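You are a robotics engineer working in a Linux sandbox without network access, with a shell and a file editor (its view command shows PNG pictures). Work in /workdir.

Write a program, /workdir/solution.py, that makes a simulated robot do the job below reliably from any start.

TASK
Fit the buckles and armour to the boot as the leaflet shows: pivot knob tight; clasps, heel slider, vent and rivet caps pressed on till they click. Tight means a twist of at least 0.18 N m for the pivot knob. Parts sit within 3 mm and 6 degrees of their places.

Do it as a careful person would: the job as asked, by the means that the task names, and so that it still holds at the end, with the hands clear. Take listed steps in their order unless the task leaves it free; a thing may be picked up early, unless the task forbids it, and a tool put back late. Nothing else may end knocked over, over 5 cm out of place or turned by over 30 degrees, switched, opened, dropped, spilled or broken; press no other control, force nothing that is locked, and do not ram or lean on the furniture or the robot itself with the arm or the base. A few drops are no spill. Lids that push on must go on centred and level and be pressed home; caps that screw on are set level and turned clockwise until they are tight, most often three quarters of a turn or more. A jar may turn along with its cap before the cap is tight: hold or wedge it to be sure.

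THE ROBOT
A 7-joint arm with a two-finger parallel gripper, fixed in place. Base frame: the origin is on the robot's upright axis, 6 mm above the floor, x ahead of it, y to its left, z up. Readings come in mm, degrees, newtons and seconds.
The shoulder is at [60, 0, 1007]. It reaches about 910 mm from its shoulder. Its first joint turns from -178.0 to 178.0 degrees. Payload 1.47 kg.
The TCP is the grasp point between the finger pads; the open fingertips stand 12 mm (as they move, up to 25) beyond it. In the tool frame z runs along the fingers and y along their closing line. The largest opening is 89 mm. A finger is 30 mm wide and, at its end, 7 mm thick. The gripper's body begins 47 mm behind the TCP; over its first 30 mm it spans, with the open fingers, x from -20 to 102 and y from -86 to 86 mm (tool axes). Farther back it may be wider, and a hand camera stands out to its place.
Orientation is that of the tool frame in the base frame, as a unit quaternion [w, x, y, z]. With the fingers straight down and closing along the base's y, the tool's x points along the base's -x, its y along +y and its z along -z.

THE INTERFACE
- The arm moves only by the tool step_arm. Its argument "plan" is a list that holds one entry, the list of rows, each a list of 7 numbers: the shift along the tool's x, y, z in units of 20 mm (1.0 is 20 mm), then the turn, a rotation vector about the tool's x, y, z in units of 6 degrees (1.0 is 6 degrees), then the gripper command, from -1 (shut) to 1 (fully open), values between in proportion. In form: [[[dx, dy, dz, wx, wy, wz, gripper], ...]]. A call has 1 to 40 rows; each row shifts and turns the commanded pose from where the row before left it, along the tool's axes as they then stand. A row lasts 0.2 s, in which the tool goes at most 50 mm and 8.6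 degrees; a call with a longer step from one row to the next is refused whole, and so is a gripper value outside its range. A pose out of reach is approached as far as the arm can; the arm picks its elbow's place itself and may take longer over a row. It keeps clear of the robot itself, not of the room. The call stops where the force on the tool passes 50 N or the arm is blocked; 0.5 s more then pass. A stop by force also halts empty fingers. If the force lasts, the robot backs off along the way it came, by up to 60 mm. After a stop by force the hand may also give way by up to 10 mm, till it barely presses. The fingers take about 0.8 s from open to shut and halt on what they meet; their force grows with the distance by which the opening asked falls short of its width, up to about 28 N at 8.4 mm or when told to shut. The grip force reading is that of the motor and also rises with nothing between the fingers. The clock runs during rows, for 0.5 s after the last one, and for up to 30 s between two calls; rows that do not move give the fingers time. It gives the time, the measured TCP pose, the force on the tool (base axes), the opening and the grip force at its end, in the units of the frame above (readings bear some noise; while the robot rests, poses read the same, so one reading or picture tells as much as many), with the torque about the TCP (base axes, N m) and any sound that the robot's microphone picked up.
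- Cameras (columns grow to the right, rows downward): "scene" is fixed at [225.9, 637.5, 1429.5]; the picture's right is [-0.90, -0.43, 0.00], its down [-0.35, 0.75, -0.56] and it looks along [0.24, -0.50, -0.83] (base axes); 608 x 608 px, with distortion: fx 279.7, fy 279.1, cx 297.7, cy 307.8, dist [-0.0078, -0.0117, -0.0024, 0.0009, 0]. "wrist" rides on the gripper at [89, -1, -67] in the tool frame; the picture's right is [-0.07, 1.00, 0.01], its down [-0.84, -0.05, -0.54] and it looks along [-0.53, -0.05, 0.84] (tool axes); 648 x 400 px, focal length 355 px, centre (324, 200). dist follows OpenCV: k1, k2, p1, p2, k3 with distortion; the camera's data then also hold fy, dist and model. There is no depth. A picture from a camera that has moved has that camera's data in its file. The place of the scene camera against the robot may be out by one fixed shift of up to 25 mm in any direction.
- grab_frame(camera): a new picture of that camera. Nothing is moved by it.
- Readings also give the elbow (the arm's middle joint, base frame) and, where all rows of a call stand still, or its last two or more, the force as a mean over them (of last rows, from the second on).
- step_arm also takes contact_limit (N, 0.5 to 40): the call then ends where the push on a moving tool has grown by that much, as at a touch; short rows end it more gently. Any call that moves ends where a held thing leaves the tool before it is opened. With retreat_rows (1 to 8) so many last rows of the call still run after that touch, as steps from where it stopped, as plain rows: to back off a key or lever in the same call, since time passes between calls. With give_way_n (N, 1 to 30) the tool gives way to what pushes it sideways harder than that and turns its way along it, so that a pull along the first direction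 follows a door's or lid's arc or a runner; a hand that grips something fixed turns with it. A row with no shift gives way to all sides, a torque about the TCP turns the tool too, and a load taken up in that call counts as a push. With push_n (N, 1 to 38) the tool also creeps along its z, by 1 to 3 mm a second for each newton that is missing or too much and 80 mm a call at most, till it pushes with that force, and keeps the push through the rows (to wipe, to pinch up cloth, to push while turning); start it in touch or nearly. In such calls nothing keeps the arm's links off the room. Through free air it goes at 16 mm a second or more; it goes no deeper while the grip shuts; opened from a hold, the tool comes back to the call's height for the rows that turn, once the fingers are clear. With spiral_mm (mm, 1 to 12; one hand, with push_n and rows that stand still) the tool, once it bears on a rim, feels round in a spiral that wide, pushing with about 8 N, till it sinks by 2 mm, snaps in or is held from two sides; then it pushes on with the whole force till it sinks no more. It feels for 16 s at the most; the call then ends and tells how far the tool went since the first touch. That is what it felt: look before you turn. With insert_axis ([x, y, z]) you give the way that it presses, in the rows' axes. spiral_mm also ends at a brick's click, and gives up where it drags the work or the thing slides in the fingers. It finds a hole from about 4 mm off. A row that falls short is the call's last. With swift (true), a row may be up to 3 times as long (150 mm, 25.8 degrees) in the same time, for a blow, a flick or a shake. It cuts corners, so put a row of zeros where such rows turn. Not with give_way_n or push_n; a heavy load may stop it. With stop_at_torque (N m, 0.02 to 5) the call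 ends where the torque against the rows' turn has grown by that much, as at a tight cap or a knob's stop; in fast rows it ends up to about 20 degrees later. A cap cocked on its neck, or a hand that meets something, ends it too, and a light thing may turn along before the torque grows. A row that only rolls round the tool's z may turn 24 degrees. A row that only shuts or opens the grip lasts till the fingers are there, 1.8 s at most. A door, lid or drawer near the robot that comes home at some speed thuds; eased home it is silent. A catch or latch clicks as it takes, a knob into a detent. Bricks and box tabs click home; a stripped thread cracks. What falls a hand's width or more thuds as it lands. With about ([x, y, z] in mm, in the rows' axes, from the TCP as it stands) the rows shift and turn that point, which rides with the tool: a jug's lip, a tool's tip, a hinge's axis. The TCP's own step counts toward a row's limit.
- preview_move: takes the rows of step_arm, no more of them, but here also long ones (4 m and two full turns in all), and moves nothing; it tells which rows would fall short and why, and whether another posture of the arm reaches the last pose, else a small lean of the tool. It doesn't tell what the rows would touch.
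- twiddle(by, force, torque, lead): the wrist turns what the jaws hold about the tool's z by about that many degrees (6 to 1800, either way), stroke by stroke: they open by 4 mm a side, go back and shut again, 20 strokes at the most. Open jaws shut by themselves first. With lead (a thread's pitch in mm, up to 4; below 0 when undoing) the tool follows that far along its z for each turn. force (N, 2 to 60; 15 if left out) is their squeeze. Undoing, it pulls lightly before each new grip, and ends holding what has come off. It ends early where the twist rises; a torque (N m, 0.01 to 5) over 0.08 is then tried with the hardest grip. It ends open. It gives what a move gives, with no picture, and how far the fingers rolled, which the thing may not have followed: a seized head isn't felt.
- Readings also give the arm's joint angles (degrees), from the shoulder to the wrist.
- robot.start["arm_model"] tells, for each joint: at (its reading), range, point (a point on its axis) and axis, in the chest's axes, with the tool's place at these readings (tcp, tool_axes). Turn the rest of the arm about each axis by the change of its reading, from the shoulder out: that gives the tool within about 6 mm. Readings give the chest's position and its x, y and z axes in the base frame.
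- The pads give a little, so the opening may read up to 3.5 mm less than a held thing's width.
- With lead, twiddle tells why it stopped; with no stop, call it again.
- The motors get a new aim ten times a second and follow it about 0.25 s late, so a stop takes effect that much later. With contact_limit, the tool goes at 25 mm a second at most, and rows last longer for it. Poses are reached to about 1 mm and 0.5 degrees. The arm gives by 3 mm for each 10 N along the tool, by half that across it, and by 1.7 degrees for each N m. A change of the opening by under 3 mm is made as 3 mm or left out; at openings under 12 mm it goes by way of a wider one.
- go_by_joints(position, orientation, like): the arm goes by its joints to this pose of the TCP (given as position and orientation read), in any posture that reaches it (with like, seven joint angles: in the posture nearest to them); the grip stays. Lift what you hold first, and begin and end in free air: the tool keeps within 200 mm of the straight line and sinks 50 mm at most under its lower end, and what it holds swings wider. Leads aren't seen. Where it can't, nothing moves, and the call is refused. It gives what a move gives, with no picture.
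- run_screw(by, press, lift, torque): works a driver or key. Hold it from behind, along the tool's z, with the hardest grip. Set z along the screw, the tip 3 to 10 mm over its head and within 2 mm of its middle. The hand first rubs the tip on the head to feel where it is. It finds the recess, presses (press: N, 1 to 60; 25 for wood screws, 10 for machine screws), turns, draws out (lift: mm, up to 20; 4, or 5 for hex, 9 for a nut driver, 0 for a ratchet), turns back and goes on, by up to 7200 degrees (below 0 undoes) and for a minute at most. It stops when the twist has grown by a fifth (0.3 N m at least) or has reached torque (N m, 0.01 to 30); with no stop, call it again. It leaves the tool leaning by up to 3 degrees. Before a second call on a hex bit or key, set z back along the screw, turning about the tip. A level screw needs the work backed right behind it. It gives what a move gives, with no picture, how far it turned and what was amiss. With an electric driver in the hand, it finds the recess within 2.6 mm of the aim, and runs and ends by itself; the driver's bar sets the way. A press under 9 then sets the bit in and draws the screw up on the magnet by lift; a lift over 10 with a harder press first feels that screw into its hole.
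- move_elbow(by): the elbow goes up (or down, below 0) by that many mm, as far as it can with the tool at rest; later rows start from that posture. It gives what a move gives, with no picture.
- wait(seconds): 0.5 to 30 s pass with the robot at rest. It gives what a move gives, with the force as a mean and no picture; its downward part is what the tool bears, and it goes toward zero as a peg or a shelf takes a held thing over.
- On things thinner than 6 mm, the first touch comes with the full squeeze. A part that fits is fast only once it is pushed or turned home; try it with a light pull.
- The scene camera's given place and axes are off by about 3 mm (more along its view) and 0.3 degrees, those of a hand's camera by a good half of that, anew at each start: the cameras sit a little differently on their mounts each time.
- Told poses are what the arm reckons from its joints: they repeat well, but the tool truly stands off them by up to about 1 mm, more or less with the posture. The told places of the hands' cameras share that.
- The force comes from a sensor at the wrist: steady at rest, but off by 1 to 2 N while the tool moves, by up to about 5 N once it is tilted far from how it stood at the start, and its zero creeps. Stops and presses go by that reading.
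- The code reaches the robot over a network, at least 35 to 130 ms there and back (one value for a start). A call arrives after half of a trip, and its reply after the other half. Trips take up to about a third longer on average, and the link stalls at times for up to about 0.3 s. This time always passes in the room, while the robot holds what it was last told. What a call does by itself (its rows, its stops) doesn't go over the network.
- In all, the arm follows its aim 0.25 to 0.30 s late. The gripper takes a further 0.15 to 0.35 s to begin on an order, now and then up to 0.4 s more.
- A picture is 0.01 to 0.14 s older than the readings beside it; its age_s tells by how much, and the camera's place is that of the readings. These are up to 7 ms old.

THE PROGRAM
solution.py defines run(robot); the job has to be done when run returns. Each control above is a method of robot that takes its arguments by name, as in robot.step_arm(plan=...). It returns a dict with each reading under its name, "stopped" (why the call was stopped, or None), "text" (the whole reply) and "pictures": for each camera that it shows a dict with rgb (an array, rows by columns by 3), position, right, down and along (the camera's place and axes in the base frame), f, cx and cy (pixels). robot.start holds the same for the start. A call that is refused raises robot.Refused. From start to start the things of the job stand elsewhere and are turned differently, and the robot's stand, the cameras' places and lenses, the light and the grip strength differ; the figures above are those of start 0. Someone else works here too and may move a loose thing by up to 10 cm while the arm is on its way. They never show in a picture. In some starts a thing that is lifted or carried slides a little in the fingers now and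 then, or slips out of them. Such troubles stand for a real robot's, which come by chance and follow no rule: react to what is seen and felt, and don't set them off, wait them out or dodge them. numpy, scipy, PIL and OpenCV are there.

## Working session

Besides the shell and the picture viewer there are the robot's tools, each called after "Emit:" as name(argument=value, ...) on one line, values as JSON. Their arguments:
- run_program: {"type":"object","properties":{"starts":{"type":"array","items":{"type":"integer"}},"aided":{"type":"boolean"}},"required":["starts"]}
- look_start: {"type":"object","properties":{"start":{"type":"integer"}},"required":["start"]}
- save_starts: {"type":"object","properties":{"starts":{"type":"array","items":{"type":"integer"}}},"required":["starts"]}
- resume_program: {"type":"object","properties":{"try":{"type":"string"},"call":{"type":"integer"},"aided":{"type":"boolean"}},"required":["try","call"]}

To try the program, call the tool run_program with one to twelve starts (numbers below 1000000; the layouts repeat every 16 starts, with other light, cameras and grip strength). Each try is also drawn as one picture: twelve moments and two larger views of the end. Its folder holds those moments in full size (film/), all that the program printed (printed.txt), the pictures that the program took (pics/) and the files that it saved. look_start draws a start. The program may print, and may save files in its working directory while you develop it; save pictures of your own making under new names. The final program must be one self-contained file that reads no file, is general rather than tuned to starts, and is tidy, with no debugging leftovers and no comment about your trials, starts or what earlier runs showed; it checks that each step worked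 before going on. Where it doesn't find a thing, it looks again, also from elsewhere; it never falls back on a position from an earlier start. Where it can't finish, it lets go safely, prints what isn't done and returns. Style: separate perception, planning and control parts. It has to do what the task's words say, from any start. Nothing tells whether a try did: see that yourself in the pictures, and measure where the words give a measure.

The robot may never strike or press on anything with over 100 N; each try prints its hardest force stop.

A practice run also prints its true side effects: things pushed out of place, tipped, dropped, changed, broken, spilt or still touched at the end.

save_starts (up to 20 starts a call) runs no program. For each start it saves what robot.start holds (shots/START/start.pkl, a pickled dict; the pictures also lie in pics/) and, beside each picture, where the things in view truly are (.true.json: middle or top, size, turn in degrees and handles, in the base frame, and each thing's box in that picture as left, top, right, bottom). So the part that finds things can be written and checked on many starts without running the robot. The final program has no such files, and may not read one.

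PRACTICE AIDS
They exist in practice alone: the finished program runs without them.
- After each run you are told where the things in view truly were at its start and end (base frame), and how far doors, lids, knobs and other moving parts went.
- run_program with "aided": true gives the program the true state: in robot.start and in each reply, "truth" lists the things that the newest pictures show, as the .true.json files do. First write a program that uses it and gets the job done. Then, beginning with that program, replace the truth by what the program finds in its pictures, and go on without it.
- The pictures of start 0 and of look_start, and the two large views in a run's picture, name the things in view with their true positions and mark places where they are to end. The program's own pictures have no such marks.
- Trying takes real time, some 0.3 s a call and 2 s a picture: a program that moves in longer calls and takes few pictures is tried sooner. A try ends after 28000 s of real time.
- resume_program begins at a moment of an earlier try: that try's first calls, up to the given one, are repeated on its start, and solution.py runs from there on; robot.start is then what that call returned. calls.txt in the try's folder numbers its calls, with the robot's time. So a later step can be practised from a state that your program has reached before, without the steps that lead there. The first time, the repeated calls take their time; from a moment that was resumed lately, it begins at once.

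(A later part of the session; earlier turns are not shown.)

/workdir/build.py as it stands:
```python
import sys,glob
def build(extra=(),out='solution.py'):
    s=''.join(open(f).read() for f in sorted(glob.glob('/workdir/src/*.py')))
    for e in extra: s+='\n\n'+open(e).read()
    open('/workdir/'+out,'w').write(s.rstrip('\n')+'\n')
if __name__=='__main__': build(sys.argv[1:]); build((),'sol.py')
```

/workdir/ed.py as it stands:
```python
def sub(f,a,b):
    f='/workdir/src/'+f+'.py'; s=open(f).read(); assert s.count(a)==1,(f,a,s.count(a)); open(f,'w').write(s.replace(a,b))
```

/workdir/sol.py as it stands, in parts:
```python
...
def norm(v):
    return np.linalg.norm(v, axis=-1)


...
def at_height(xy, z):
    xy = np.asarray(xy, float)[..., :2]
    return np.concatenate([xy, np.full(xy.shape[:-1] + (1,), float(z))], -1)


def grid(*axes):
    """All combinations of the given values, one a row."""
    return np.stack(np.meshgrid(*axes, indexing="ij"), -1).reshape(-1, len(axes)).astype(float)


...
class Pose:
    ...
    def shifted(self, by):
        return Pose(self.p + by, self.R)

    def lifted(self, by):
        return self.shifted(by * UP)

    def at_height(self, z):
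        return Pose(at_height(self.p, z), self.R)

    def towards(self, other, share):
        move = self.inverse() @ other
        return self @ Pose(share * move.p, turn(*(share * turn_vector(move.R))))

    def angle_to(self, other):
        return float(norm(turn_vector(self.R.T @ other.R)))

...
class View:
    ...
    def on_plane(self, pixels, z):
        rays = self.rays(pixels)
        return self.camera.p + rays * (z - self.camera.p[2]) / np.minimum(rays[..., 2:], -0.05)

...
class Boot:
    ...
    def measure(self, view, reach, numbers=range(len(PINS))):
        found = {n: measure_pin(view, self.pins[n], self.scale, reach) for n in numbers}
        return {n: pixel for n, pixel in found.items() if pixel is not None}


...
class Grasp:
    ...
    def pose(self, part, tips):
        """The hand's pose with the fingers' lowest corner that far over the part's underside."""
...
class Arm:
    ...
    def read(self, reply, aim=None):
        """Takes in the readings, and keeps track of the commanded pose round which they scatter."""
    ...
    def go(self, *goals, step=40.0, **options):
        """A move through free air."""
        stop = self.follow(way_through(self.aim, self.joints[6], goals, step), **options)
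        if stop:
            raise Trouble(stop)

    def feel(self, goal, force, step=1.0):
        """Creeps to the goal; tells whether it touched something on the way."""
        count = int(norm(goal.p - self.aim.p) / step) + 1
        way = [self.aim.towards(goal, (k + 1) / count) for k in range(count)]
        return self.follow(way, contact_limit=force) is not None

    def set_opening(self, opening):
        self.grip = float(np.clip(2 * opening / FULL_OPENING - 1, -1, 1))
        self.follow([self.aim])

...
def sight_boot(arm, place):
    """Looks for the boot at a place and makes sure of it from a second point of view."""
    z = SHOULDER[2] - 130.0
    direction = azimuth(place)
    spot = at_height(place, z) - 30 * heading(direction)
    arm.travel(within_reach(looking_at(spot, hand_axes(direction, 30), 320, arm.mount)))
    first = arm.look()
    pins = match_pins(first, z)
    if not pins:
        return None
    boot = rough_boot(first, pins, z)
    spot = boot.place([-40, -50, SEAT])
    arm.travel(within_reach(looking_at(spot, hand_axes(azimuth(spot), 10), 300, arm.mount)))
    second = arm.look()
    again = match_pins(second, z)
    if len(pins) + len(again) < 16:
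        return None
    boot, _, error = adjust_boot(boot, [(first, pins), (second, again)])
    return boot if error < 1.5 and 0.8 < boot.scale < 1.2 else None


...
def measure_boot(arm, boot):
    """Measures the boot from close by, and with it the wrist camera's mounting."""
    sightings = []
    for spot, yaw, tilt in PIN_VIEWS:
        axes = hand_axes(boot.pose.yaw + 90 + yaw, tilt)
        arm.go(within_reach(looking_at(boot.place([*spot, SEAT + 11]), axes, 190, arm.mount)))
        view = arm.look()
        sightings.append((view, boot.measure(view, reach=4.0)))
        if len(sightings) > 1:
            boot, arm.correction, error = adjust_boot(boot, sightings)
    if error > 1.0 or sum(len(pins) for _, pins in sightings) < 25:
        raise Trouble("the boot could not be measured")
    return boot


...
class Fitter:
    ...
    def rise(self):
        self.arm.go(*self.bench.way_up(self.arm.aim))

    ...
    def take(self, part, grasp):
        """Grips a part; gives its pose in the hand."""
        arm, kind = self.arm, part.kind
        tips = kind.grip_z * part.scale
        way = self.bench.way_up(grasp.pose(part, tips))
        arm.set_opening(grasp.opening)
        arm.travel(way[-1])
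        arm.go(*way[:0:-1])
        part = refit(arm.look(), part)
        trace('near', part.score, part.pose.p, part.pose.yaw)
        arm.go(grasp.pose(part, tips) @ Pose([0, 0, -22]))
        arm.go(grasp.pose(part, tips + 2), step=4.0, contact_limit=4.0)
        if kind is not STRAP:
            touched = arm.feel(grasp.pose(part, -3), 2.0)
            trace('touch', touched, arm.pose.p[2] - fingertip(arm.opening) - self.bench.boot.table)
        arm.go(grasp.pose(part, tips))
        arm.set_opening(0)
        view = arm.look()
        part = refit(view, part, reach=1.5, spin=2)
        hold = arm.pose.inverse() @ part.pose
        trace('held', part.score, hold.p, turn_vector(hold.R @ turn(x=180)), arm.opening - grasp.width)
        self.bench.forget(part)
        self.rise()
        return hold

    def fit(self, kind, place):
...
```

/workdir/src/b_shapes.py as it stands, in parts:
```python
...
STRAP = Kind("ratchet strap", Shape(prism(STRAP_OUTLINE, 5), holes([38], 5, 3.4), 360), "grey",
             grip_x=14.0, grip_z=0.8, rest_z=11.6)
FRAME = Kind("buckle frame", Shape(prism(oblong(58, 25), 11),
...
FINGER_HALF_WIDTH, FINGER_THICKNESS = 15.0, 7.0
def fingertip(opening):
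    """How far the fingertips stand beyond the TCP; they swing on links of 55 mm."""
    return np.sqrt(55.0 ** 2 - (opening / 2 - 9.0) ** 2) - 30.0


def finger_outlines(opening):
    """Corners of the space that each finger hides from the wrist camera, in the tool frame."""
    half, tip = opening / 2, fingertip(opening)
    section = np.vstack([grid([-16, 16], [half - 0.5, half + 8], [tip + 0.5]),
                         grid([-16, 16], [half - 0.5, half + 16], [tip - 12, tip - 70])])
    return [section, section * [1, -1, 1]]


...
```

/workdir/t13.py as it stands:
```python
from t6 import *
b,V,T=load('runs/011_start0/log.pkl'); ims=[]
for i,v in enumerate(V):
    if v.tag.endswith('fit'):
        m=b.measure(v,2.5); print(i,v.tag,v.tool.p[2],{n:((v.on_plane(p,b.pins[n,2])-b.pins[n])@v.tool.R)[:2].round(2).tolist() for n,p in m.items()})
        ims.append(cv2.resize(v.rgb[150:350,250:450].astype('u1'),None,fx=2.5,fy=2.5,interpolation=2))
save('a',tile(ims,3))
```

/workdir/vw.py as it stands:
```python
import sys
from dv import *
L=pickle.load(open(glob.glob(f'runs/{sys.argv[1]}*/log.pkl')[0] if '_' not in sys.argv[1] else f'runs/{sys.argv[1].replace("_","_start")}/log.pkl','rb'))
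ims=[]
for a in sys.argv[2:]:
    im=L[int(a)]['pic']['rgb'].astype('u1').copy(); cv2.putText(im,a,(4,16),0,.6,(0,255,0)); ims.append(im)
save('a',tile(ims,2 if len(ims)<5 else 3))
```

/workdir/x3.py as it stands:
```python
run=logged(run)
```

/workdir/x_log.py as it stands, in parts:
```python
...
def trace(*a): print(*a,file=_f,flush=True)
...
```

View /workdir/v/a.png

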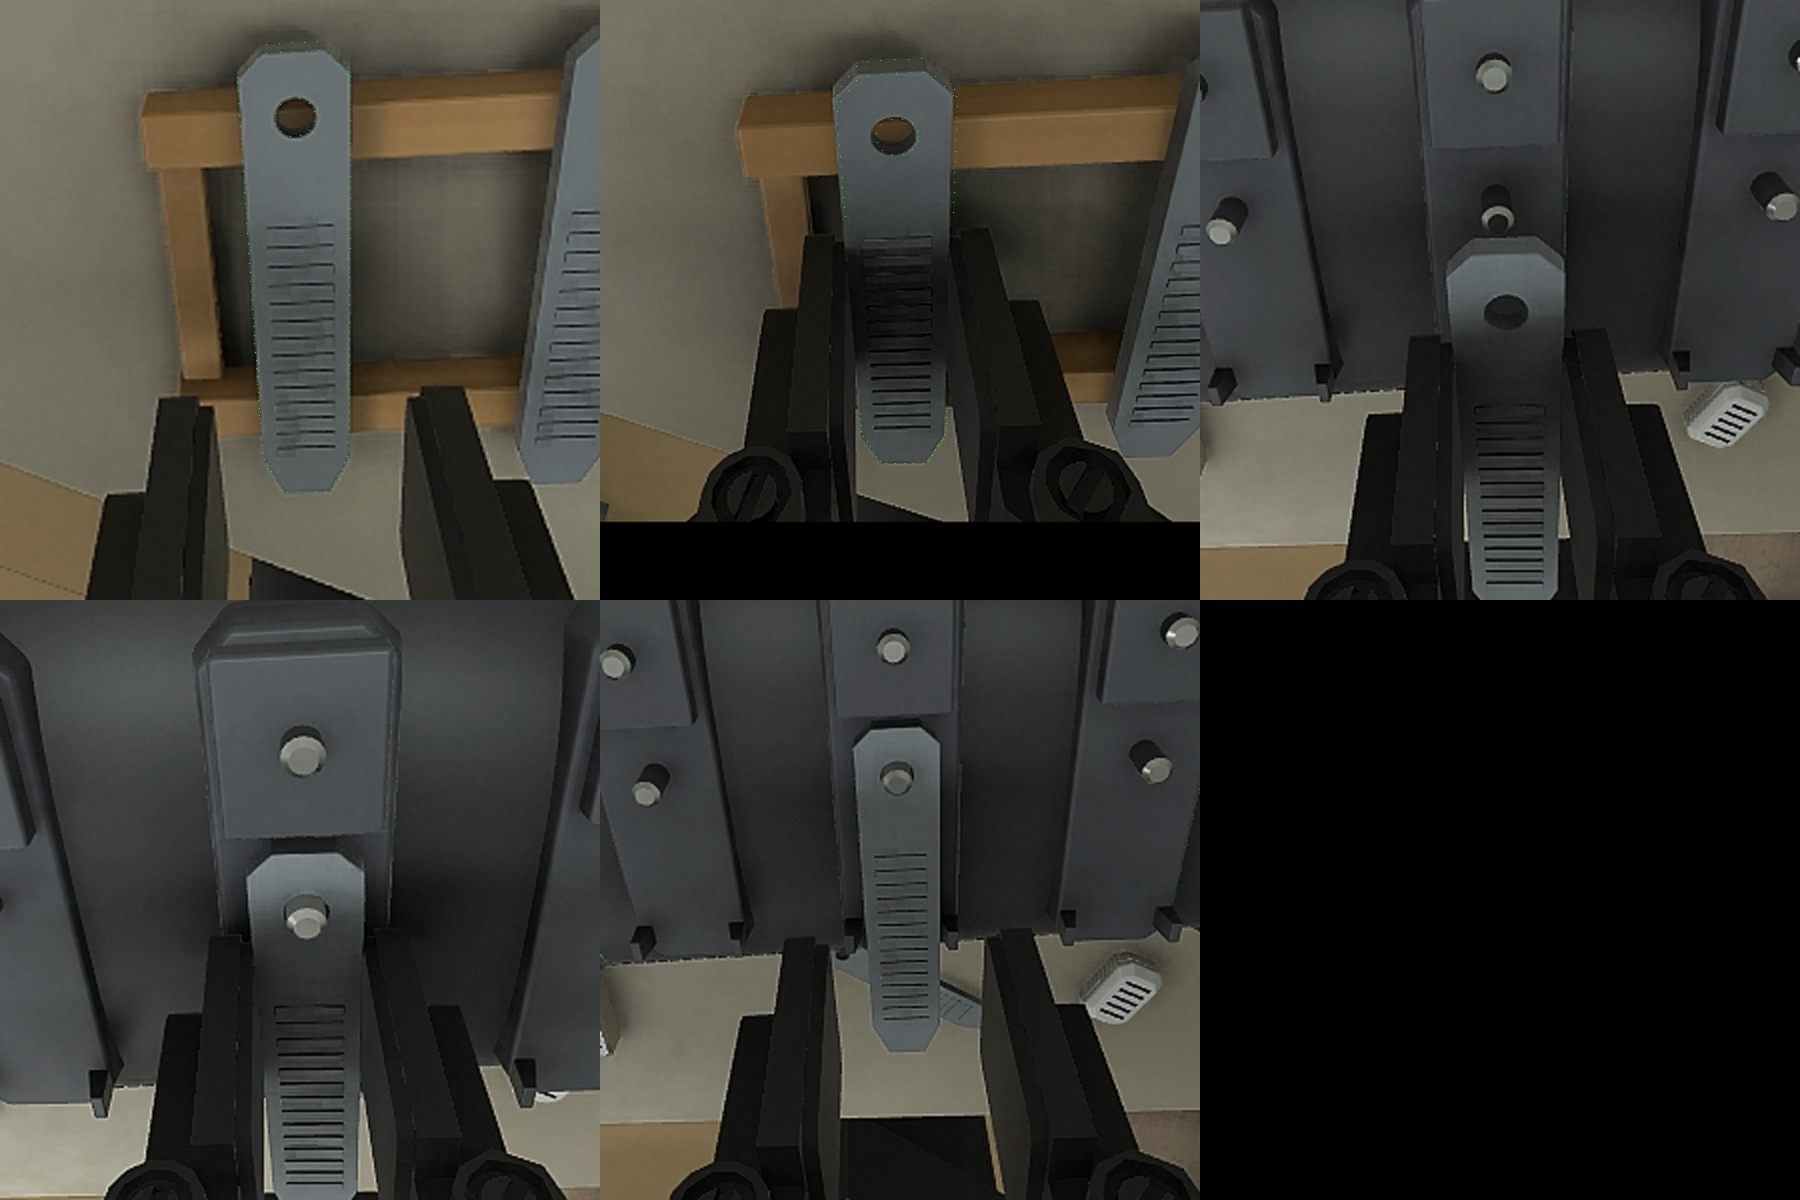

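```bash
cd /workdir && sed -i "s/endswith('fit')/startswith('fit')/" t13.py && python3 t13.py; python3 - <<'E'
from ed import sub
sub('e1_arm','''        self.arrived = (aim is not None and not reply["stopped"]
                        and norm(aim.p - self.pose.p) < 3 and aim.angle_to(self.pose) < 2)
        self.aim = aim.towards(self.pose, 0.25) if self.arrived else self.pose
''','''        there = aim and not reply["stopped"] and self.is_at(aim, 1.5)
        self.aim = aim.towards(self.pose, 0.25) if there else self.pose
''')
sub('e1_arm','''    def look(self):''','''    def is_at(self, pose, within):
        return norm(pose.p - self.pose.p) < within and pose.angle_to(self.pose) < within

    def look(self):''')
sub('e1_arm','''            self.read(reply, aims[:first + 40][-1])
            if not self.arrived:
''','''            aim = aims[:first + 40][-1]
            self.read(reply, aim)
            if reply["stopped"] or not self.is_at(aim, 15.0):
''')
sub('e3_job','arm.feel(goal.lifted(-3), 3.0)','arm.feel(goal.lifted(-5), 8.0)')
sub('e3_job','goal.p[2] > 2)','goal.p[2] > 3)')
E
python3 build.py x_log.py x3.py
```

```text
25 fit/_l 911.2 {0: [-0.39, 0.31], 2: [-0.35, 0.35], 3: [-0.36, 0.42]}
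26 fit/_l 878.2 {0: [-0.3, 0.36], 2: [-0.27, 0.59], 3: [-0.43, 0.63]}
27 fit/_l 922.9 {0: [-0.05, 0.28], 2: [-0.06, 0.32], 3: [-0.03, 0.43], 5: [-0.11, 0.41]}
31 fit/_l 909.5 {0: [-0.33, 0.25], 1: [0.39, 1.42], 2: [-0.32, 0.35], 4: [-0.31, 0.34], 5: [-0.4, 0.43]}
32 fit/_l 878.3 {0: [-0.14, 0.32], 1: [-0.2, 0.12], 2: [-0.08, 0.37], 4: [-0.05, 0.44], 5: [-0.1, 0.52]}
```

Emit:
run_program(starts=[0], aided=true)

```text
start 0: the program crashed; ended at 203 s after 143 calls; force stops 0; side effects: none; picture: runs/012_start0/film.png
truly, at the start (base frame, mm): ratchet strap middle [82.0, 511.0, 748.0], turned -14.0 degrees; buckle frame middle [691.0, -10.0, 740.0], turned -32.0 degrees; ratchet strap middle [132.0, 499.0, 748.0], turned -14.0 degrees; buckle frame middle [238.0, 607.0, 740.0], turned -50.0 degrees; ratchet strap middle [181.0, 486.0, 748.0], turned -14.0 degrees; buckle frame middle [278.0, 544.0, 740.0], turned -45.0 degrees; ankle pad middle [602.0, 40.0, 738.0], turned -40.0 degrees; ankle guard middle [628.0, 128.0, 739.0], turned -54.0 degrees; toe slider middle [165.0, 642.0, 740.0], turned -23.0 degrees; buckle clasp middle [199.0, 412.0, 742.0], turned -47.0 degrees; buckle clasp middle [294.0, 412.0, 742.0], turned -20.0 degrees; buckle clasp middle [707.0, 139.0, 742.0], turned -55.0 degrees; pivot knob middle [591.0, -80.0, 741.0], turned -60.0 degrees; heel slider middle [742.0, 314.0, 741.0], turned -71.0 degrees; air vent middle [378.0, 228.0, 740.0], turned -76.0 degrees; rivet cap middle [572.0, -5.0, 740.0], turned -45.0 degrees
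truly, at the end (base frame, mm): ratchet strap middle [409.0, 405.0, 856.0], turned -47.0 degrees; buckle frame middle [691.0, -10.0, 740.0], turned -32.0 degrees; ratchet strap middle [445.0, 368.0, 856.0], turned -47.0 degrees; buckle frame middle [238.0, 607.0, 740.0], turned -50.0 degrees; ratchet strap middle [374.0, 442.0, 856.0], turned -46.0 degrees; buckle frame middle [287.0, 473.0, 745.0], turned -95.0 degrees; ankle pad middle [602.0, 40.0, 738.0], turned -40.0 degrees; ankle guard middle [628.0, 128.0, 739.0], turned -54.0 degrees; toe slider middle [165.0, 642.0, 740.0], turned -23.0 degrees; buckle clasp middle [199.0, 412.0, 742.0], turned -47.0 degrees; buckle clasp middle [294.0, 411.0, 742.0], turned -21.0 degrees; buckle clasp middle [707.0, 139.0, 742.0], turned -55.0 degrees; pivot knob middle [591.0, -80.0, 741.0], turned -60.0 degrees; heel slider middle [742.0, 314.0, 741.0], turned -71.0 degrees; air vent middle [378.0, 228.0, 740.0], turned -76.0 degrees; strap rest middle [132.0, 499.0, 740.0], turned -14.0 degrees
Traceback (most recent call last):
  File "solution.py", line 1516, in f
    try: run(Spy(robot))
         ~~~^^^^^^^^^^^^
  File "solution.py", line 1478, in run
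    fitter.fit(kind, place)
    ~~~~~~~~~~^^^^^^^^^^^^^
  File "solution.py", line 1438, in fit
    arm.go(*bench.way_up(spot)[::-1], spot.lifted(5))
    ~~~~~~^^^^^^^^^^^^^^^^^^^^^^^^^^^^^^^^^^^^^^^^^^^
  File "solution.py", line 1217, in go
    raise Trouble(stop)
<run_path>.Trouble: stopped in row 4: the held thing left the tool; the commanded pose is now the measured one
```

```bash
cd /workdir && sed -n '/=====/,$p' runs/012_start0/trace.txt | grep -E '^[^#]|spiral|lead|sound' | cut -c1-330
```

```text
===== ratchet strap
near 0.8913526248994088 [181.33 484.64 744.84] 75.56540733681938
held 0.7842799356341347 [-13.46   0.02  25.85] [-0.09 -0.07  0.16] 0.023344404441800748
seat [ 0.04  0.26 -0.21] [0.  0.  0.1]
truth [ 0.25 -0.26  1.55] -89.63820700973861
===== ratchet strap
near 0.9063260296060043 [ 81.78 510.91 744.84] 75.61371880949531
held 0.775696513106779 [-13.94   0.14  25.92] [-0.02 -0.16 -0.14] 0.023344404441800748
seat [-0.16 -0.06 -7.41] [-0.1  0.2 -0.3]
#95 run/fit 3 {'push_n': 10, 'spiral_mm': 3} [418.4, 413.5, 877.9] F [1.1, 0.8, 0.9] w 17.5 28.0 [48, 20, 1, 106, -1, 54, 7] the tool went since the first touch: [-0.2, -0.5, -7.4] | stopped in row 3: it sank and bears again, or is held from two sides
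press [-0.67  0.16  0.09] [0.5 0.2 0.2]
truth [0.05 0.27 1.55] -90.63820700973861
===== ratchet strap
near 0.9016979245806291 [131.39 497.7  744.84] 75.58438794454449
held 0.7994209857618795 [-13.96   0.09  25.98] [ 0.09  0.07 -0.21] 0.023344404441800748
seat [-0.21  0.11 -7.31] [0.1 0.  0. ]
#122 run/fit 3 {'push_n': 10, 'spiral_mm': 3} [454.2, 376.6, 878.9] F [0.3, -0.1, 1.1] w 17.2 27.4 [43, 20, 1, 106, 0, 55, 1] the tool went since the first touch: [-0.1, -0.3, -6.9] | stopped in row 3: it sank and bears again, or is held from two sides
press [-0.35  0.11 -0.91] [-0.1  0.3  0.1]
truth [0.57 0.1  1.55] -90.63820700973861
===== buckle frame
move Grasp(yaw=np.float64(90.0), along=np.float64(0.0), width=np.float64(56.31366803013197), spare=16.0, tilt=0, lean=np.float64(0.0), doubt=np.float64(1.0))
near 0.7093663677759935 [278.64 543.74 733.57] 44.73325269748701
touch False 1.7663790193732893
held 0.6705248469070286 [ 0.06 -0.15 23.13] [-0.17  0.07 89.73] 0.08633196986802716
```

```bash
cd /workdir && tail -32 runs/012_start0/trace.txt | cut -c1-230; python3 vw.py 012 -2 -1; ls runs/012_start0/film
```

```text
#120 fit/feel 33 {'contact_limit': 8.0} [454.3, 376.7, 885.3] F [-0.2, -0.2, -0.1] w 17.5 28.3 [43, 19, 1, 106, 0, 55, 1] stopped in row 26: touch
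#121 run/fit 0 {'seconds': 0.5} [454.4, 376.9, 885.8] F [0.1, 0.0, 0.0] w 17.5 27.9 [43, 19, 1, 106, 0, 55, 1] 
seat [-0.21  0.11 -7.31] [0.1 0.  0. ]
#122 run/fit 3 {'push_n': 10, 'spiral_mm': 3} [454.2, 376.6, 878.9] F [0.3, -0.1, 1.1] w 17.2 27.4 [43, 20, 1, 106, 0, 55, 1] the tool went since the first touch: [-0.1, -0.3, -6.9] | stopped in row 3: it sank and bears again, or 
#123 run/fit 0 {'seconds': 0.5} [454.3, 376.8, 879.0] F [-0.1, 0.3, 0.1] w 17.2 27.7 [43, 20, 1, 106, 0, 55, 1] 
press [-0.35  0.11 -0.91] [-0.1  0.3  0.1]
#124 pic 38
#125 fit/set_opening 1  [454.3, 376.8, 878.9] F [-0.1, 0.0, 0.0] w 25.1 0.1 [43, 20, 1, 106, 0, 55, 1] 
#126 fit/go 2  [454.3, 377.0, 924.7] F [0.0, 0.0, -0.1] w 25.1 0.0 [42, 17, 2, 102, 0, 62, 1] 
#127 pic 39
truth [0.57 0.1  1.55] -90.63820700973861
#128 rise/go 1  [454.3, 377.0, 924.0] F [-0.1, 0.1, -0.5] w 25.1 0.1 [42, 17, 2, 102, 0, 62, 1] 
===== buckle frame
#129 travel/go 6  [275.7, 504.5, 930.7] F [-0.3, 0.0, -0.3] w 25.1 0.1 [53, 7, 14, 120, -2, 37, 0] 
#130 look_at/travel 0  [276.1, 503.9, 931.1] F [0.2, -0.1, -0.3] w 25.1 0.0 [68, 7, -2, 120, 1, 37, -2] 
#131 pic 40
move Grasp(yaw=np.float64(90.0), along=np.float64(0.0), width=np.float64(56.31366803013197), spare=16.0, tilt=0, lean=np.float64(0.0), doubt=np.float64(1.0))
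#132 take/set_opening 1  [275.7, 504.0, 930.9] F [-0.2, 0.1, -0.1] w 72.9 0.0 [68, 7, -2, 120, 1, 37, -2] 
#133 travel/go 12  [277.7, 543.8, 930.9] F [-0.3, 0.0, -0.1] w 72.9 0.0 [62, 24, 8, 91, -3, 65, -64] 
#134 take/go 6  [277.5, 543.8, 800.5] F [-0.1, 0.2, -0.2] w 72.9 0.1 [63, 34, 6, 99, -4, 48, -64] 
#135 pic 41
near 0.7093663677759935 [278.64 543.74 733.57] 44.73325269748701
#136 take/go 1  [279.0, 543.6, 778.5] F [-0.2, 0.1, 0.0] w 72.9 0.2 [63, 36, 6, 99, -5, 45, -64] 
#137 take/go 6 {'contact_limit': 4.0} [279.1, 543.8, 758.8] F [0.1, 0.2, -0.2] w 72.9 0.0 [63, 38, 6, 99, -5, 43, -63] 
#138 take/feel 7 {'contact_limit': 2.0} [279.3, 543.8, 753.0] F [-0.3, 0.1, 0.0] w 72.9 0.1 [63, 39, 6, 100, -6, 42, -63] 
touch False 1.7663790193732893
#139 take/go 1  [278.5, 543.6, 756.6] F [0.3, 0.1, 0.1] w 72.9 0.1 [63, 38, 6, 100, -5, 42, -63] 
#140 take/set_opening 1  [278.5, 543.7, 756.7] F [-0.1, -0.1, 0.0] w 56.4 28.1 [63, 38, 6, 99, -5, 42, -63] 
#141 pic 42
held 0.6705248469070286 [ 0.06 -0.15 23.13] [-0.17  0.07 89.73] 0.08633196986802716
#142 rise/go 7  [278.9, 543.7, 931.4] F [-0.1, 0.0, -0.5] w 56.4 28.0 [61, 24, 9, 91, -4, 65, -64] 
#143 fit/go 13  [281.7, 396.8, 930.3] F [-0.2, -0.1, -0.5] w 1.7 0.0 [54, -1, 7, 124, 0, 56, -67] heard: thud | stopped in row 4: the held thing left the tool
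00_0s.png
01_16s.png
02_28s.png
03_47s.png
04_64s.png
05_81s.png
06_101s.png
07_115s.png
08_136s.png
09_162s.png
10_182s.png
11_203s.png
```

View /workdir/runs/012_start0/film.png

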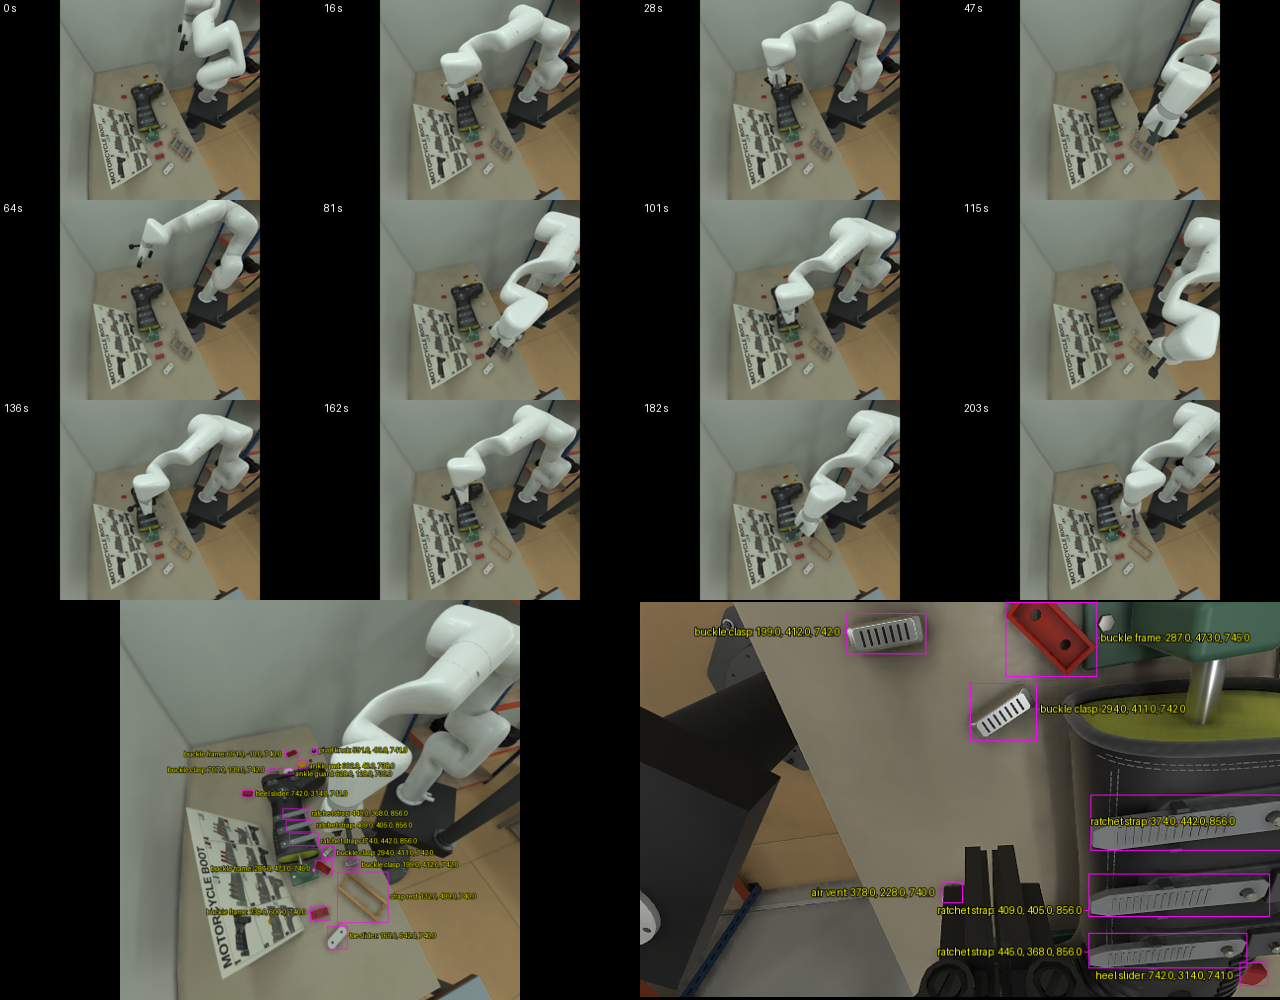

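```bash
cd /workdir && python3 - <<'E'
from ed import sub
sub('b_shapes','''def finger_outlines(''','''def lowest_tip(pose, opening):
    """The height of the fingertips' lowest corner."""
    half = opening / 2 + FINGER_THICKNESS
    return pose(grid([-FINGER_HALF_WIDTH, FINGER_HALF_WIDTH], [-half, half], [fingertip(opening)]))[:, 2].min()


def finger_outlines(''')
sub('b_shapes','grip_x=14.0','grip_x=16.0')
sub('e3_job','''        if kind is not STRAP:
            touched = arm.feel(grasp.pose(part, -3), 2.0)
            trace('touch', touched, arm.pose.p[2] - fingertip(arm.opening) - self.bench.boot.table)
''','''        touched = arm.feel(arm.aim.lifted(part.pose.p[2] - 4 - lowest_tip(arm.aim, arm.opening)), 2.5)
        trace('touch', touched, lowest_tip(arm.pose, arm.opening) - part.pose.p[2])
        if touched:
            part = replace(part, pose=part.pose.at_height(lowest_tip(arm.pose, arm.opening)))
''')
sub('e3_job','''        arm.look()
        arm.go(goal.lifted(28))''','''        view = arm.look()
        pins = bench.boot.measure(view, 2.5)
        offs = np.array([view.on_plane(p, bench.boot.pins[n, 2]) - bench.boot.pins[n] for n, p in pins.items()])
        if len(offs):
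            trace('pins', list(pins), (offs @ goal.R)[:, :2].round(2).tolist())
            goal = goal.shifted(np.median(offs, axis=0))
        arm.go(goal.lifted(28))''')
sub('e3_job','''        fitter.fit(kind, place)''','''        for _ in range(2):
            try:
                fitter.fit(kind, place)
                break
            except (Trouble, AttributeError) as why:
                trace('TROUBLE', why)
                arm.set_opening(60)
                fitter.rise()''')
E
python3 build.py x_log.py x3.py
cat > tr.sh <<'E'
#!/bin/bash
# tr.sh run_start [regex]
sed -n '/=====/,$p' /workdir/runs/${1/_/_start}/trace.txt | grep -E "${2:-^[^#]|spiral|lead|heard}" | sed -E 's/([0-9]\.[0-9]{2})[0-9]+/\1/g; s/np.float64//g; s/ +/ /g' | cut -c1-${3:-300}
E
chmod +x tr.sh
```

```text
(no output)
```

Emit:
run_program(starts=[16,2], aided=true)

```text
start 16: the program ran to its end; ended at 1061 s after 643 calls; force stops 0; side effects: none; picture: runs/013_start16/film.png
truly, at the start (base frame, mm): ratchet strap middle [82.0, 511.0, 748.0], turned -14.0 degrees; buckle frame middle [691.0, -10.0, 740.0], turned -32.0 degrees; ratchet strap middle [132.0, 499.0, 748.0], turned -14.0 degrees; buckle frame middle [238.0, 607.0, 740.0], turned -50.0 degrees; ratchet strap middle [181.0, 486.0, 748.0], turned -14.0 degrees; buckle frame middle [278.0, 544.0, 740.0], turned -45.0 degrees; ankle pad middle [602.0, 40.0, 738.0], turned -40.0 degrees; ankle guard middle [628.0, 128.0, 739.0], turned -54.0 degrees; toe slider middle [165.0, 642.0, 740.0], turned -23.0 degrees; buckle clasp middle [199.0, 412.0, 742.0], turned -47.0 degrees; buckle clasp middle [294.0, 412.0, 742.0], turned -20.0 degrees; buckle clasp middle [707.0, 139.0, 742.0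], turned -55.0 degrees; pivot knob middle [591.0, -80.0, 741.0], turned -60.0 degrees; heel slider middle [742.0, 314.0, 741.0], turned -71.0 degrees; air vent middle [378.0, 228.0, 740.0], turned -76.0 degrees; rivet cap middle [572.0, -5.0, 740.0], turned -45.0 degrees
truly, at the end (base frame, mm): ratchet strap middle [410.0, 405.0, 855.0], turned -47.0 degrees; buckle frame middle [410.0, 476.0, 863.0], turned -47.0 degrees; ratchet strap middle [445.0, 368.0, 855.0], turned -47.0 degrees; buckle frame middle [445.0, 439.0, 863.0], turned 133.0 degrees; ratchet strap middle [374.0, 442.0, 855.0], turned -46.0 degrees; buckle frame middle [481.0, 402.0, 863.0], turned 133.0 degrees; ankle guard middle [526.0, 316.0, 865.0], turned -45.0 degrees; toe slider middle [482.0, 162.0, 858.0], turned -46.0 degrees; buckle clasp middle [410.0, 476.0, 871.0], turned -47.0 degrees; buckle clasp middle [481.0, 402.0, 871.0], turned -48.0 degrees; buckle clasp middle [446.0, 439.0, 871.0], turned -47.0 degrees; pivot knob middle [536.0, 305.0, 880.0], turned 3.0 degrees; heel slider middle [602.0, 278.0, 860.0], turned -46.0 degrees; air vent middle [532.0, 220.0, 859.0], turned 134.0 degrees; rivet cap middle [468.0, 149.0, 869.0], turned -31.0 degrees; rivet cap middle [496.0, 176.0, 869.0], turned -71.0 degrees

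start 2: the program ran to its end; ended at 1255 s after 729 calls; force stops 0; side effects: none; picture: runs/013_start2/film.png
truly, at the start (base frame, mm): ratchet strap middle [166.0, 543.0, 749.0], turned -59.0 degrees; buckle frame middle [678.0, 135.0, 740.0], turned -81.0 degrees; ratchet strap middle [190.0, 503.0, 749.0], turned -59.0 degrees; buckle frame middle [237.0, 613.0, 740.0], turned -30.0 degrees; ratchet strap middle [214.0, 463.0, 749.0], turned -59.0 degrees; buckle frame middle [280.0, 568.0, 740.0], turned -68.0 degrees; ankle pad middle [560.0, 60.0, 739.0], turned -37.0 degrees; ankle guard middle [665.0, 4.0, 739.0], turned 20.0 degrees; toe slider middle [745.0, -62.0, 740.0], turned -35.0 degrees; buckle clasp middle [385.0, 342.0, 742.0], turned -45.0 degrees; buckle clasp middle [313.0, 380.0, 742.0], turned -67.0 degrees; buckle clasp middle [442.0, 311.0, 742.0], turned -61.0 degrees; pivot knob middle [558.0, -62.0, 741.0], turned -36.0 degrees; heel slider middle [372.0, 666.0, 741.0], turned -40.0 degrees; air vent middle [621.0, 87.0, 741.0], turned -1.0 degrees; rivet cap middle [611.0, -111.0, 740.0], turned -13.0 degrees
truly, at the end (base frame, mm): ratchet strap middle [436.0, 393.0, 853.0], turned -50.0 degrees; buckle frame middle [506.0, 386.0, 861.0], turned -51.0 degrees; ratchet strap middle [404.0, 432.0, 853.0], turned -50.0 degrees; buckle frame middle [474.0, 424.0, 861.0], turned -49.0 degrees; ratchet strap middle [469.0, 355.0, 853.0], turned -50.0 degrees; buckle frame middle [441.0, 463.0, 861.0], turned -48.0 degrees; ankle pad middle [576.0, 14.0, 757.0], turned -20.0 degrees; ankle guard middle [545.0, 299.0, 860.0], turned -50.0 degrees; toe slider middle [492.0, 153.0, 856.0], turned -50.0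 degrees; buckle clasp middle [474.0, 424.0, 868.0], turned -48.0 degrees; buckle clasp middle [441.0, 463.0, 868.0], turned 132.0 degrees; buckle clasp middle [506.0, 386.0, 868.0], turned -51.0 degrees; pivot knob middle [554.0, 288.0, 876.0], turned 8.0 degrees; heel slider middle [616.0, 258.0, 857.0], turned -51.0 degrees; air vent middle [544.0, 205.0, 857.0], turned 130.0 degrees; rivet cap middle [506.0, 165.0, 867.0], turned 28.0 degrees
```

```bash
cd /workdir && ./tr.sh 013_16 | grep -v ^near
```

```text
===== ratchet strap
touch True 1.09
held 0.68 [-15.12 0.07 25.81] [-0.39 0.13 0.09] -0.27
pins [0, 1, 2, 3, 4, 5] [[-0.23, 0.38], [1.76, 0.62], [-0.2, 0.3], [0.02, 0.32], [-0.16, 0.33], [-0.2, 0.37]]
seat [ 0.22 0.07 -1.31] [-0.1 0.1 -0.1]
truth [-0.32 -0.08 1.45] -89.61
===== ratchet strap
touch True 1.29
held 0.71 [-14.29 -0.12 25.57] [-0.41 -0.03 0.04] 0.12
pins [0, 1, 2, 3, 4, 5, 6, 12] [[-0.13, 0.49], [-0.26, 0.58], [-0.21, 0.54], [1.82, 0.75], [-0.19, 0.43], [-0.02, 0.43], [0.09, 0.45], [2.45, -2.69]]
seat [ 0.33 -0.05 -1.3 ] [ 0. 0.4 -0.3]
truth [ 0.23 -0.24 0.45] -89.61
===== ratchet strap
touch True 1.22
held 0.71 [-15.35 -0.1 25.82] [-0.34 -0.12 -0.06] 0.12
pins [0, 1, 2, 3, 4, 5, 6, 7, 10, 11, 12] [[-0.04, 0.02], [-0.15, 0.04], [0.02, 0.33], [0.02, 0.32], [-0.01, 0.41], [1.97, 0.53], [-0.31, 0.52], [-0.3, 0.65], [-0.57, 0.67], [-0.25, 0.52], [-0.93, 0.86]]
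seat [ 0.63 0.14 -1.33] [ 0. 0.5 -0.3]
truth [0.05 0.29 1.45] -89.61
===== buckle frame
touch True 1.50
held 0.36 [ 0.26 -1.19 25.54] [-0.25 -0.26 2.94] 0.12
pins [0, 1, 2, 3, 4, 5, 6] [[-0.3, 0.6], [-3.32, -0.29], [-0.3, 0.77], [0.89, 0.6], [-0.2, 0.71], [-0.24, 0.77], [-0.73, 1.49]]
seat [-0.05 -1.12 -5.29] [-1.3 2.7 -0.2]
#185 run/fit 3 {'push_n': 10, 'spiral_mm': 3} [410.8, 476.3, 886.8] F [-0.4, 0.6, -0.5] w 24.0 28.0 [53, 28, 1, 93, 0, 59, 9] the tool went since the first touch: [-0.1, 0.9, -1.0] | stopped in row 3: it sank and bears again, or is held from two sides
press [ 0.6 -1.45 -4.29] [-0.2 -0.9 -0.3]
truth [-0.8 -0.29 0.69] -89.61
===== buckle frame
touch True 1.41
held 0.37 [ 0.49 -0.78 25.92] [ 0.28 0.28 -177.74] 0.12
pins [0, 1, 2, 4, 5, 6, 7, 10, 11] [[-0.46, 0.4], [-0.75, 0.51], [-0.29, 0.74], [-0.18, 0.75], [0.02, 0.33], [-0.5, 0.9], [-0.28, 0.67], [-0.63, 0.95], [-0.69, 0.92]]
seat [ 0.51 -0.63 -4.91] [-0.1 1.8 0. ]
#214 run/fit 3 {'push_n': 10, 'spiral_mm': 3} [445.6, 438.4, 884.2] F [0.5, 1.5, 0.7] w 24.4 27.9 [47, 26, 2, 97, -1, 57, 5] the tool went since the first touch: [-0.5, 0.1, -3.5] | stopped in row 3: it sank and bears again, or is held from two sides
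press [-0.07 -0.79 -1.31] [0.6 1.2 0.1]
truth [ 0.98 -0.23 0.69] 270.38
===== buckle frame
move Grasp(yaw=(90.0), along=(0.0), width=(56.31), spare=16.0, tilt=0, lean=(0.0), doubt=(1.0))
touch True 1.43
held 0.42 [ 0.08 -0.55 22.2 ] [ 0.17 -0.07 90.06] 0.08
touch True 1.45
held 0.36 [ 1.1 -0.82 25.78] [ -0. 0. -177.63] -0.27
pins [0, 1, 2, 3, 4, 5, 6, 7, 8, 9, 10, 11] [[-0.51, 0.1], [-0.75, 0.07], [-0.51, 0.35], [-0.63, 0.27], [-0.08, 0.44], [-3.38, -1.18], [-0.95, 0.63], [-0.14, 0.22], [-0.31, 0.3], [-0.36, 0.32], [-0.53, 0.31], [-1.28, 0.77]]
seat [ 0.49 -0.5 -4.54] [0.8 2.9 0.3]
#259 run/fit 3 {'push_n': 10, 'spiral_mm': 3} [480.9, 400.9, 884.3] F [0.3, 1.7, 0.6] w 24.0 28.3 [51, 26, -8, 97, 4, 58, -3] the tool went since the first touch: [-0.2, 0.0, -2.9] | stopped in row 3: it sank and bears again, or is held from two sides
press [ 0.35 -0.5 -1.54] [0.5 1.2 0.1]
truth [ 0.44 -0.07 0.69] 269.38
===== buckle clasp
touch True 1.08
held 0.55 [ 0.56 0.94 32.16] [ 0.24 -0.27 -0.93] -0.20
pins [0, 2, 3, 4, 5, 6] [[-0.23, 0.11], [-0.63, 0.45], [-0.53, 0.68], [-0.13, 0.82], [-0.46, 0.81], [-0.04, 0.7]]
seat [ 0.31 0.62 -3.89] [ 2.2 0.8 -0.4]
#285 run/fit 3 {'push_n': 36, 'spiral_mm': 3} [410.7, 475.4, 895.5] F [1.2, 1.4, -1.5] w 16.3 27.6 [53, 26, 0, 94, 2, 58, 9] the tool went since the first touch: [0.8, -1.1, -1.3] | heard: snap | stopped in row 3: it sank and bears again, or is held from two sides
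press [ 0.42 1.67 -2.48] [-1.2 -0.1 -1.9]
truth [-0.8 -0.29 2.38] -90.61
===== buckle clasp
touch True 1.20
held 0.57 [ 0.88 0.66 32.63] [ 0.04 -0.11 -0.8 ] -0.20
pins [0, 2, 4, 5, 6, 7, 10, 11, 12] [[0.79, -1.11], [-0.88, 0.09], [-0.79, 0.81], [-0.69, 0.48], [0.04, 0.65], [-0.42, 0.82], [-0.8, 1.22], [-0.99, 1.26], [-1.12, 0.85]]
seat [ 0.88 0.1 -3.71] [ 1.2 -0.4 -0.1]
#314 run/fit 3 {'push_n': 36, 'spiral_mm': 3} [445.8, 437.7, 895.7] F [0.8, 0.2, -0.6] w 16.3 27.5 [44, 25, 4, 97, 0, 58, 5] the tool went since the first touch: [0.4, -1.2, -1.4] | heard: snap | stopped in row 3: it sank and bears again, or is held from two sides
press [ 0.29 1.33 -2.21] [ 0.1 0.2 -0.1]
truth [-0.26 -0.46 2.38] -90.61
===== buckle clasp
move Grasp(yaw=(0.0), along=0.0, width=(16.50), spare=16.0, tilt=30, lean=(0.0), doubt=(3.0))
touch True 1.04
held 0.44 [-17.11 0.48 32.14] [ -0.27 -29.91 1.33] 0.29
touch True 1.28
held 0.41 [ 1.32 0.98 32.85] [ 0.07 0.09 -1.16] -0.20
pins [2, 4, 6, 7, 8, 9, 10, 11, 12] [[0.91, -1.63], [-0.92, 0.24], [-0.44, 0.28], [-0.51, 0.25], [-0.46, 0.68], [-0.68, 0.69], [-1.42, 1.09], [-0.76, 0.71], [-1.8, 1.09]]
seat [-0.06 0.16 -8.29] [-0.1 -0.2 0.5]
#357 run/fit 3 {'push_n': 36, 'spiral_mm': 3} [484.5, 404.6, 896.1] F [-0.4, 0.8, 0.2] w 16.3 28.1 [48, 26, -5, 94, 3, 60, 0] the tool went since the first touch: [4.6, 2.9, -5.4] | heard: snap | stopped in row 3: it sank and bears again, or is held from two sides
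press [ 5.86 0.95 -2.4 ] [-0.2 0.5 -0.2]
truth [-0.44 0.07 2.38] -91.61
===== ankle pad
touch True 1.34
held 0.57 [ 0.94 0.25 23.99] [-0. -0. 14.95] -0.20
pins [8, 9, 10, 11, 12, 13] [[-0.49, 0.65], [-0.18, 0.57], [-0.08, 0.41], [-0.3, 0.66], [-0.43, 0.38], [-0.06, 0.15]]
seat [ -1.55 -4.71 -17.89] [ 0.2 0.5 -0.1]
#385 run/fit 3 {'push_n': 10, 'spiral_mm': 3} [534.8, 309.0, 893.9] F [-4.5, 6.3, 6.4] w 13.2 28.1 [27, 22, 7, 101, -3, 57, 49] the tool went since the first touch: [-0.4, -0.8, -0.3]
press [ -1.81 -3.8 -17.79] [-4.5 6.3 6.5]
truth [-7.44 5.11 19. ] -46.61
===== ankle guard
touch True 1.28
held 0.45 [ 0.94 0.18 23.66] [ 0.15 -0.21 0.53] -0.00
pins [2, 4, 5, 6, 8, 9, 10, 11, 12] [[-3.78, -3.04], [0.62, -2.81], [4.04, -0.44], [0.06, -1.4], [0.12, 0.01], [0.23, 0.01], [0.3, -0.08], [0.25, -0.22], [0.24, -0.01]]
seat [-0.1 -0.36 -1.36] [-0.1 -0.1 0.1]
truth [-1.04 0.01 1.23] 1.38
===== pivot knob
touch True 1.10
held 0.52 [ 1.12 -0.05 28.42] [ -0. 0.11 -15.17] -0.31
pins [3, 7, 8, 9, 10, 11, 12, 13] [[2.23, 1.17], [2.7, -0.99], [-0.18, 0.04], [0.0, 0.05], [-0.16, 0.1], [-0.01, -0.13], [-1.24, 0.32], [0.0, 0.08]]
seat [ 0.53 0.15 -8.82] [ 0. -0.3 -0.3]
#438 f/run 0 {'by': 1800, 'force': 20, 'torque': 0.26, 'lead': 1.0} [537.2, 304.7, 901.6] F [0.0, -0.4, -0.6] w 38.9 0.1 [43, 22, -12, 100, 6, 59, 161] fingers rolled: 1060.0 | strokes: 7
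screw [ 1.52 0.22 -5.52] [-0.1 -0.3 -0.6]
truth [-0.33 0.65 5.55] -40.61
===== air vent
touch True 1.22
held 0.56 [ 0.79 0.2 25.51] [ 0.34 0.22 179.89] -0.04
pins [7, 9, 10, 12, 13] [[-1.41, -2.58], [-0.15, 0.64], [-0.08, 0.54], [-0.94, 0.33], [-0.51, 0.47]]
seat [ 0.77 0.29 -2.88] [ 0.1 -0.1 -0.5]
#466 run/fit 3 {'push_n': 36, 'spiral_mm': 3} [531.9, 219.4, 879.2] F [0.9, 0.4, -1.7] w 25.2 27.8 [24, 15, 1, 114, 0, 51, -19] the tool went since the first touch: [-0.2, -0.2, -1.2] | heard: snap | stopped in row 3: it sank and bears again, or is held from two sides
press [ 0.91 0.01 -1.58] [-0.7 0.1 -1.8]
truth [-0.28 -0.12 0.91] 270.38
===== heel slider
move Grasp(yaw=(0.0), along=0.0, width=(29.12), spare=16.0, tilt=12, lean=(0.0), doubt=(1.20))
touch True 1.47
held 0.45 [-6.12 0.48 27.39] [ 0.07 -12.12 -0.27] 0.07
TROUBLE stopped in row 6: the held thing left the tool; the commanded pose is now the measured one
move Grasp(yaw=(30.0), along=0.0, width=(45.18), spare=16.0, tilt=12, lean=(0.0), doubt=(7.2))
touch True 1.28
held 0.45 [-6.56 0. 25.85] [ -3.62 -11.77 31.82] -2.38
touch True 1.16
held 0.44 [-0.02 -0.27 26.27] [ 0.03 0.36 -179.25] 0.07
pins [7, 8, 10] [[-1.61, -2.06], [-0.14, 0.44], [-0.3, 1.63]]
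seat [-0.03 -0.11 -5.51] [-0.4 -0.3 -0.7]
#538 run/fit 3 {'push_n': 36, 'spiral_mm': 3} [601.6, 277.9, 879.9] F [-0.1, 0.1, 0.9] w 29.2 27.7 [25, 31, 3, 90, -2, 59, -16] the tool went since the first touch: [-0.9, -0.3, -4.2] | heard: snap | stopped in row 3: it sank and bears again, or is held from two sides
press [-0.53 -0.47 -1.51] [ 0.2 0.3 -0.2]
truth [0.3 0.34 1.23] 90.38
===== toe slider
touch True 1.34
held 0.53 [ 1.1 -0.21 25.69] [-0.06 0.1 0.94] 0.18
pins [12] [[-2.46, -2.56]]
seat [ 0.22 0.59 -17.59] [-0.3 0. -0.6]
#567 run/fit 3 {'push_n': 10, 'spiral_mm': 3} [481.6, 161.6, 879.4] F [0.6, 1.2, -0.6] w 25.9 27.8 [37, 3, -16, 129, 1, 48, -24] the tool went since the first touch: [3.3, 0.1, -16.0] | stopped in row 3: it sank and bears again, or is held from two sides
press [ 2.74 2.92 -1.6 ] [-0.5 0.5 -0.5]
truth [-0.2 -0.59 0.54] -89.61
===== rivet cap
touch True 1.14
held 0.56 [ 0.8 0.06 26.48] [-0.11 0.34 -0.23] -0.34
pins [12, 13] [[0.97, 1.41], [1.49, 0.91]]
seat [-0.1 -0.66 -5.41] [-0.1 0.1 -0.4]
#594 run/fit 3 {'push_n': 36, 'spiral_mm': 3} [467.5, 148.9, 889.0] F [-0.1, 0.2, -0.3] w 14.8 28.1 [13, -1, 7, 132, 0, 50, 6] the tool went since the first touch: [-1.0, 0.2, -5.8] | heard: snap | stopped in row 3: it sank and bears again, or is held from two sides
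press [-0.82 -0.93 0.29] [-0.4 -0.2 -0.3]
truth [ 0.28 -0.24 0.72] -44.61
===== rivet cap
move Grasp(yaw=15, along=0.0, width=(15.14), spare=16.0, tilt=30, lean=(0.0), doubt=(3.0))
touch True 1.68
held 0.70 [-13.57 0.15 27.56] [ -4.07 -30. 14.77] -0.04
touch True 1.39
held 0.51 [ 1.39 -0.31 26.35] [-0.34 -0.11 15.06] -0.34
pins [12] [[0.71, -1.2]]
seat [ 0.22 0.47 -5.36] [-1.1 -2.3 0.7]
#637 run/fit 3 {'push_n': 36, 'spiral_mm': 3} [494.5, 175.3, 889.6] F [0.5, -0.6, -1.1] w 14.8 27.8 [11, 4, 11, 126, 0, 49, -7] the tool went since the first touch: [-0.9, -1.2, -5.4] | heard: snap | stopped in row 3: it sank and bears again, or is held from two sides
press [-0.7 0.69 -0.47] [ 0. -0.1 -0.2]
```

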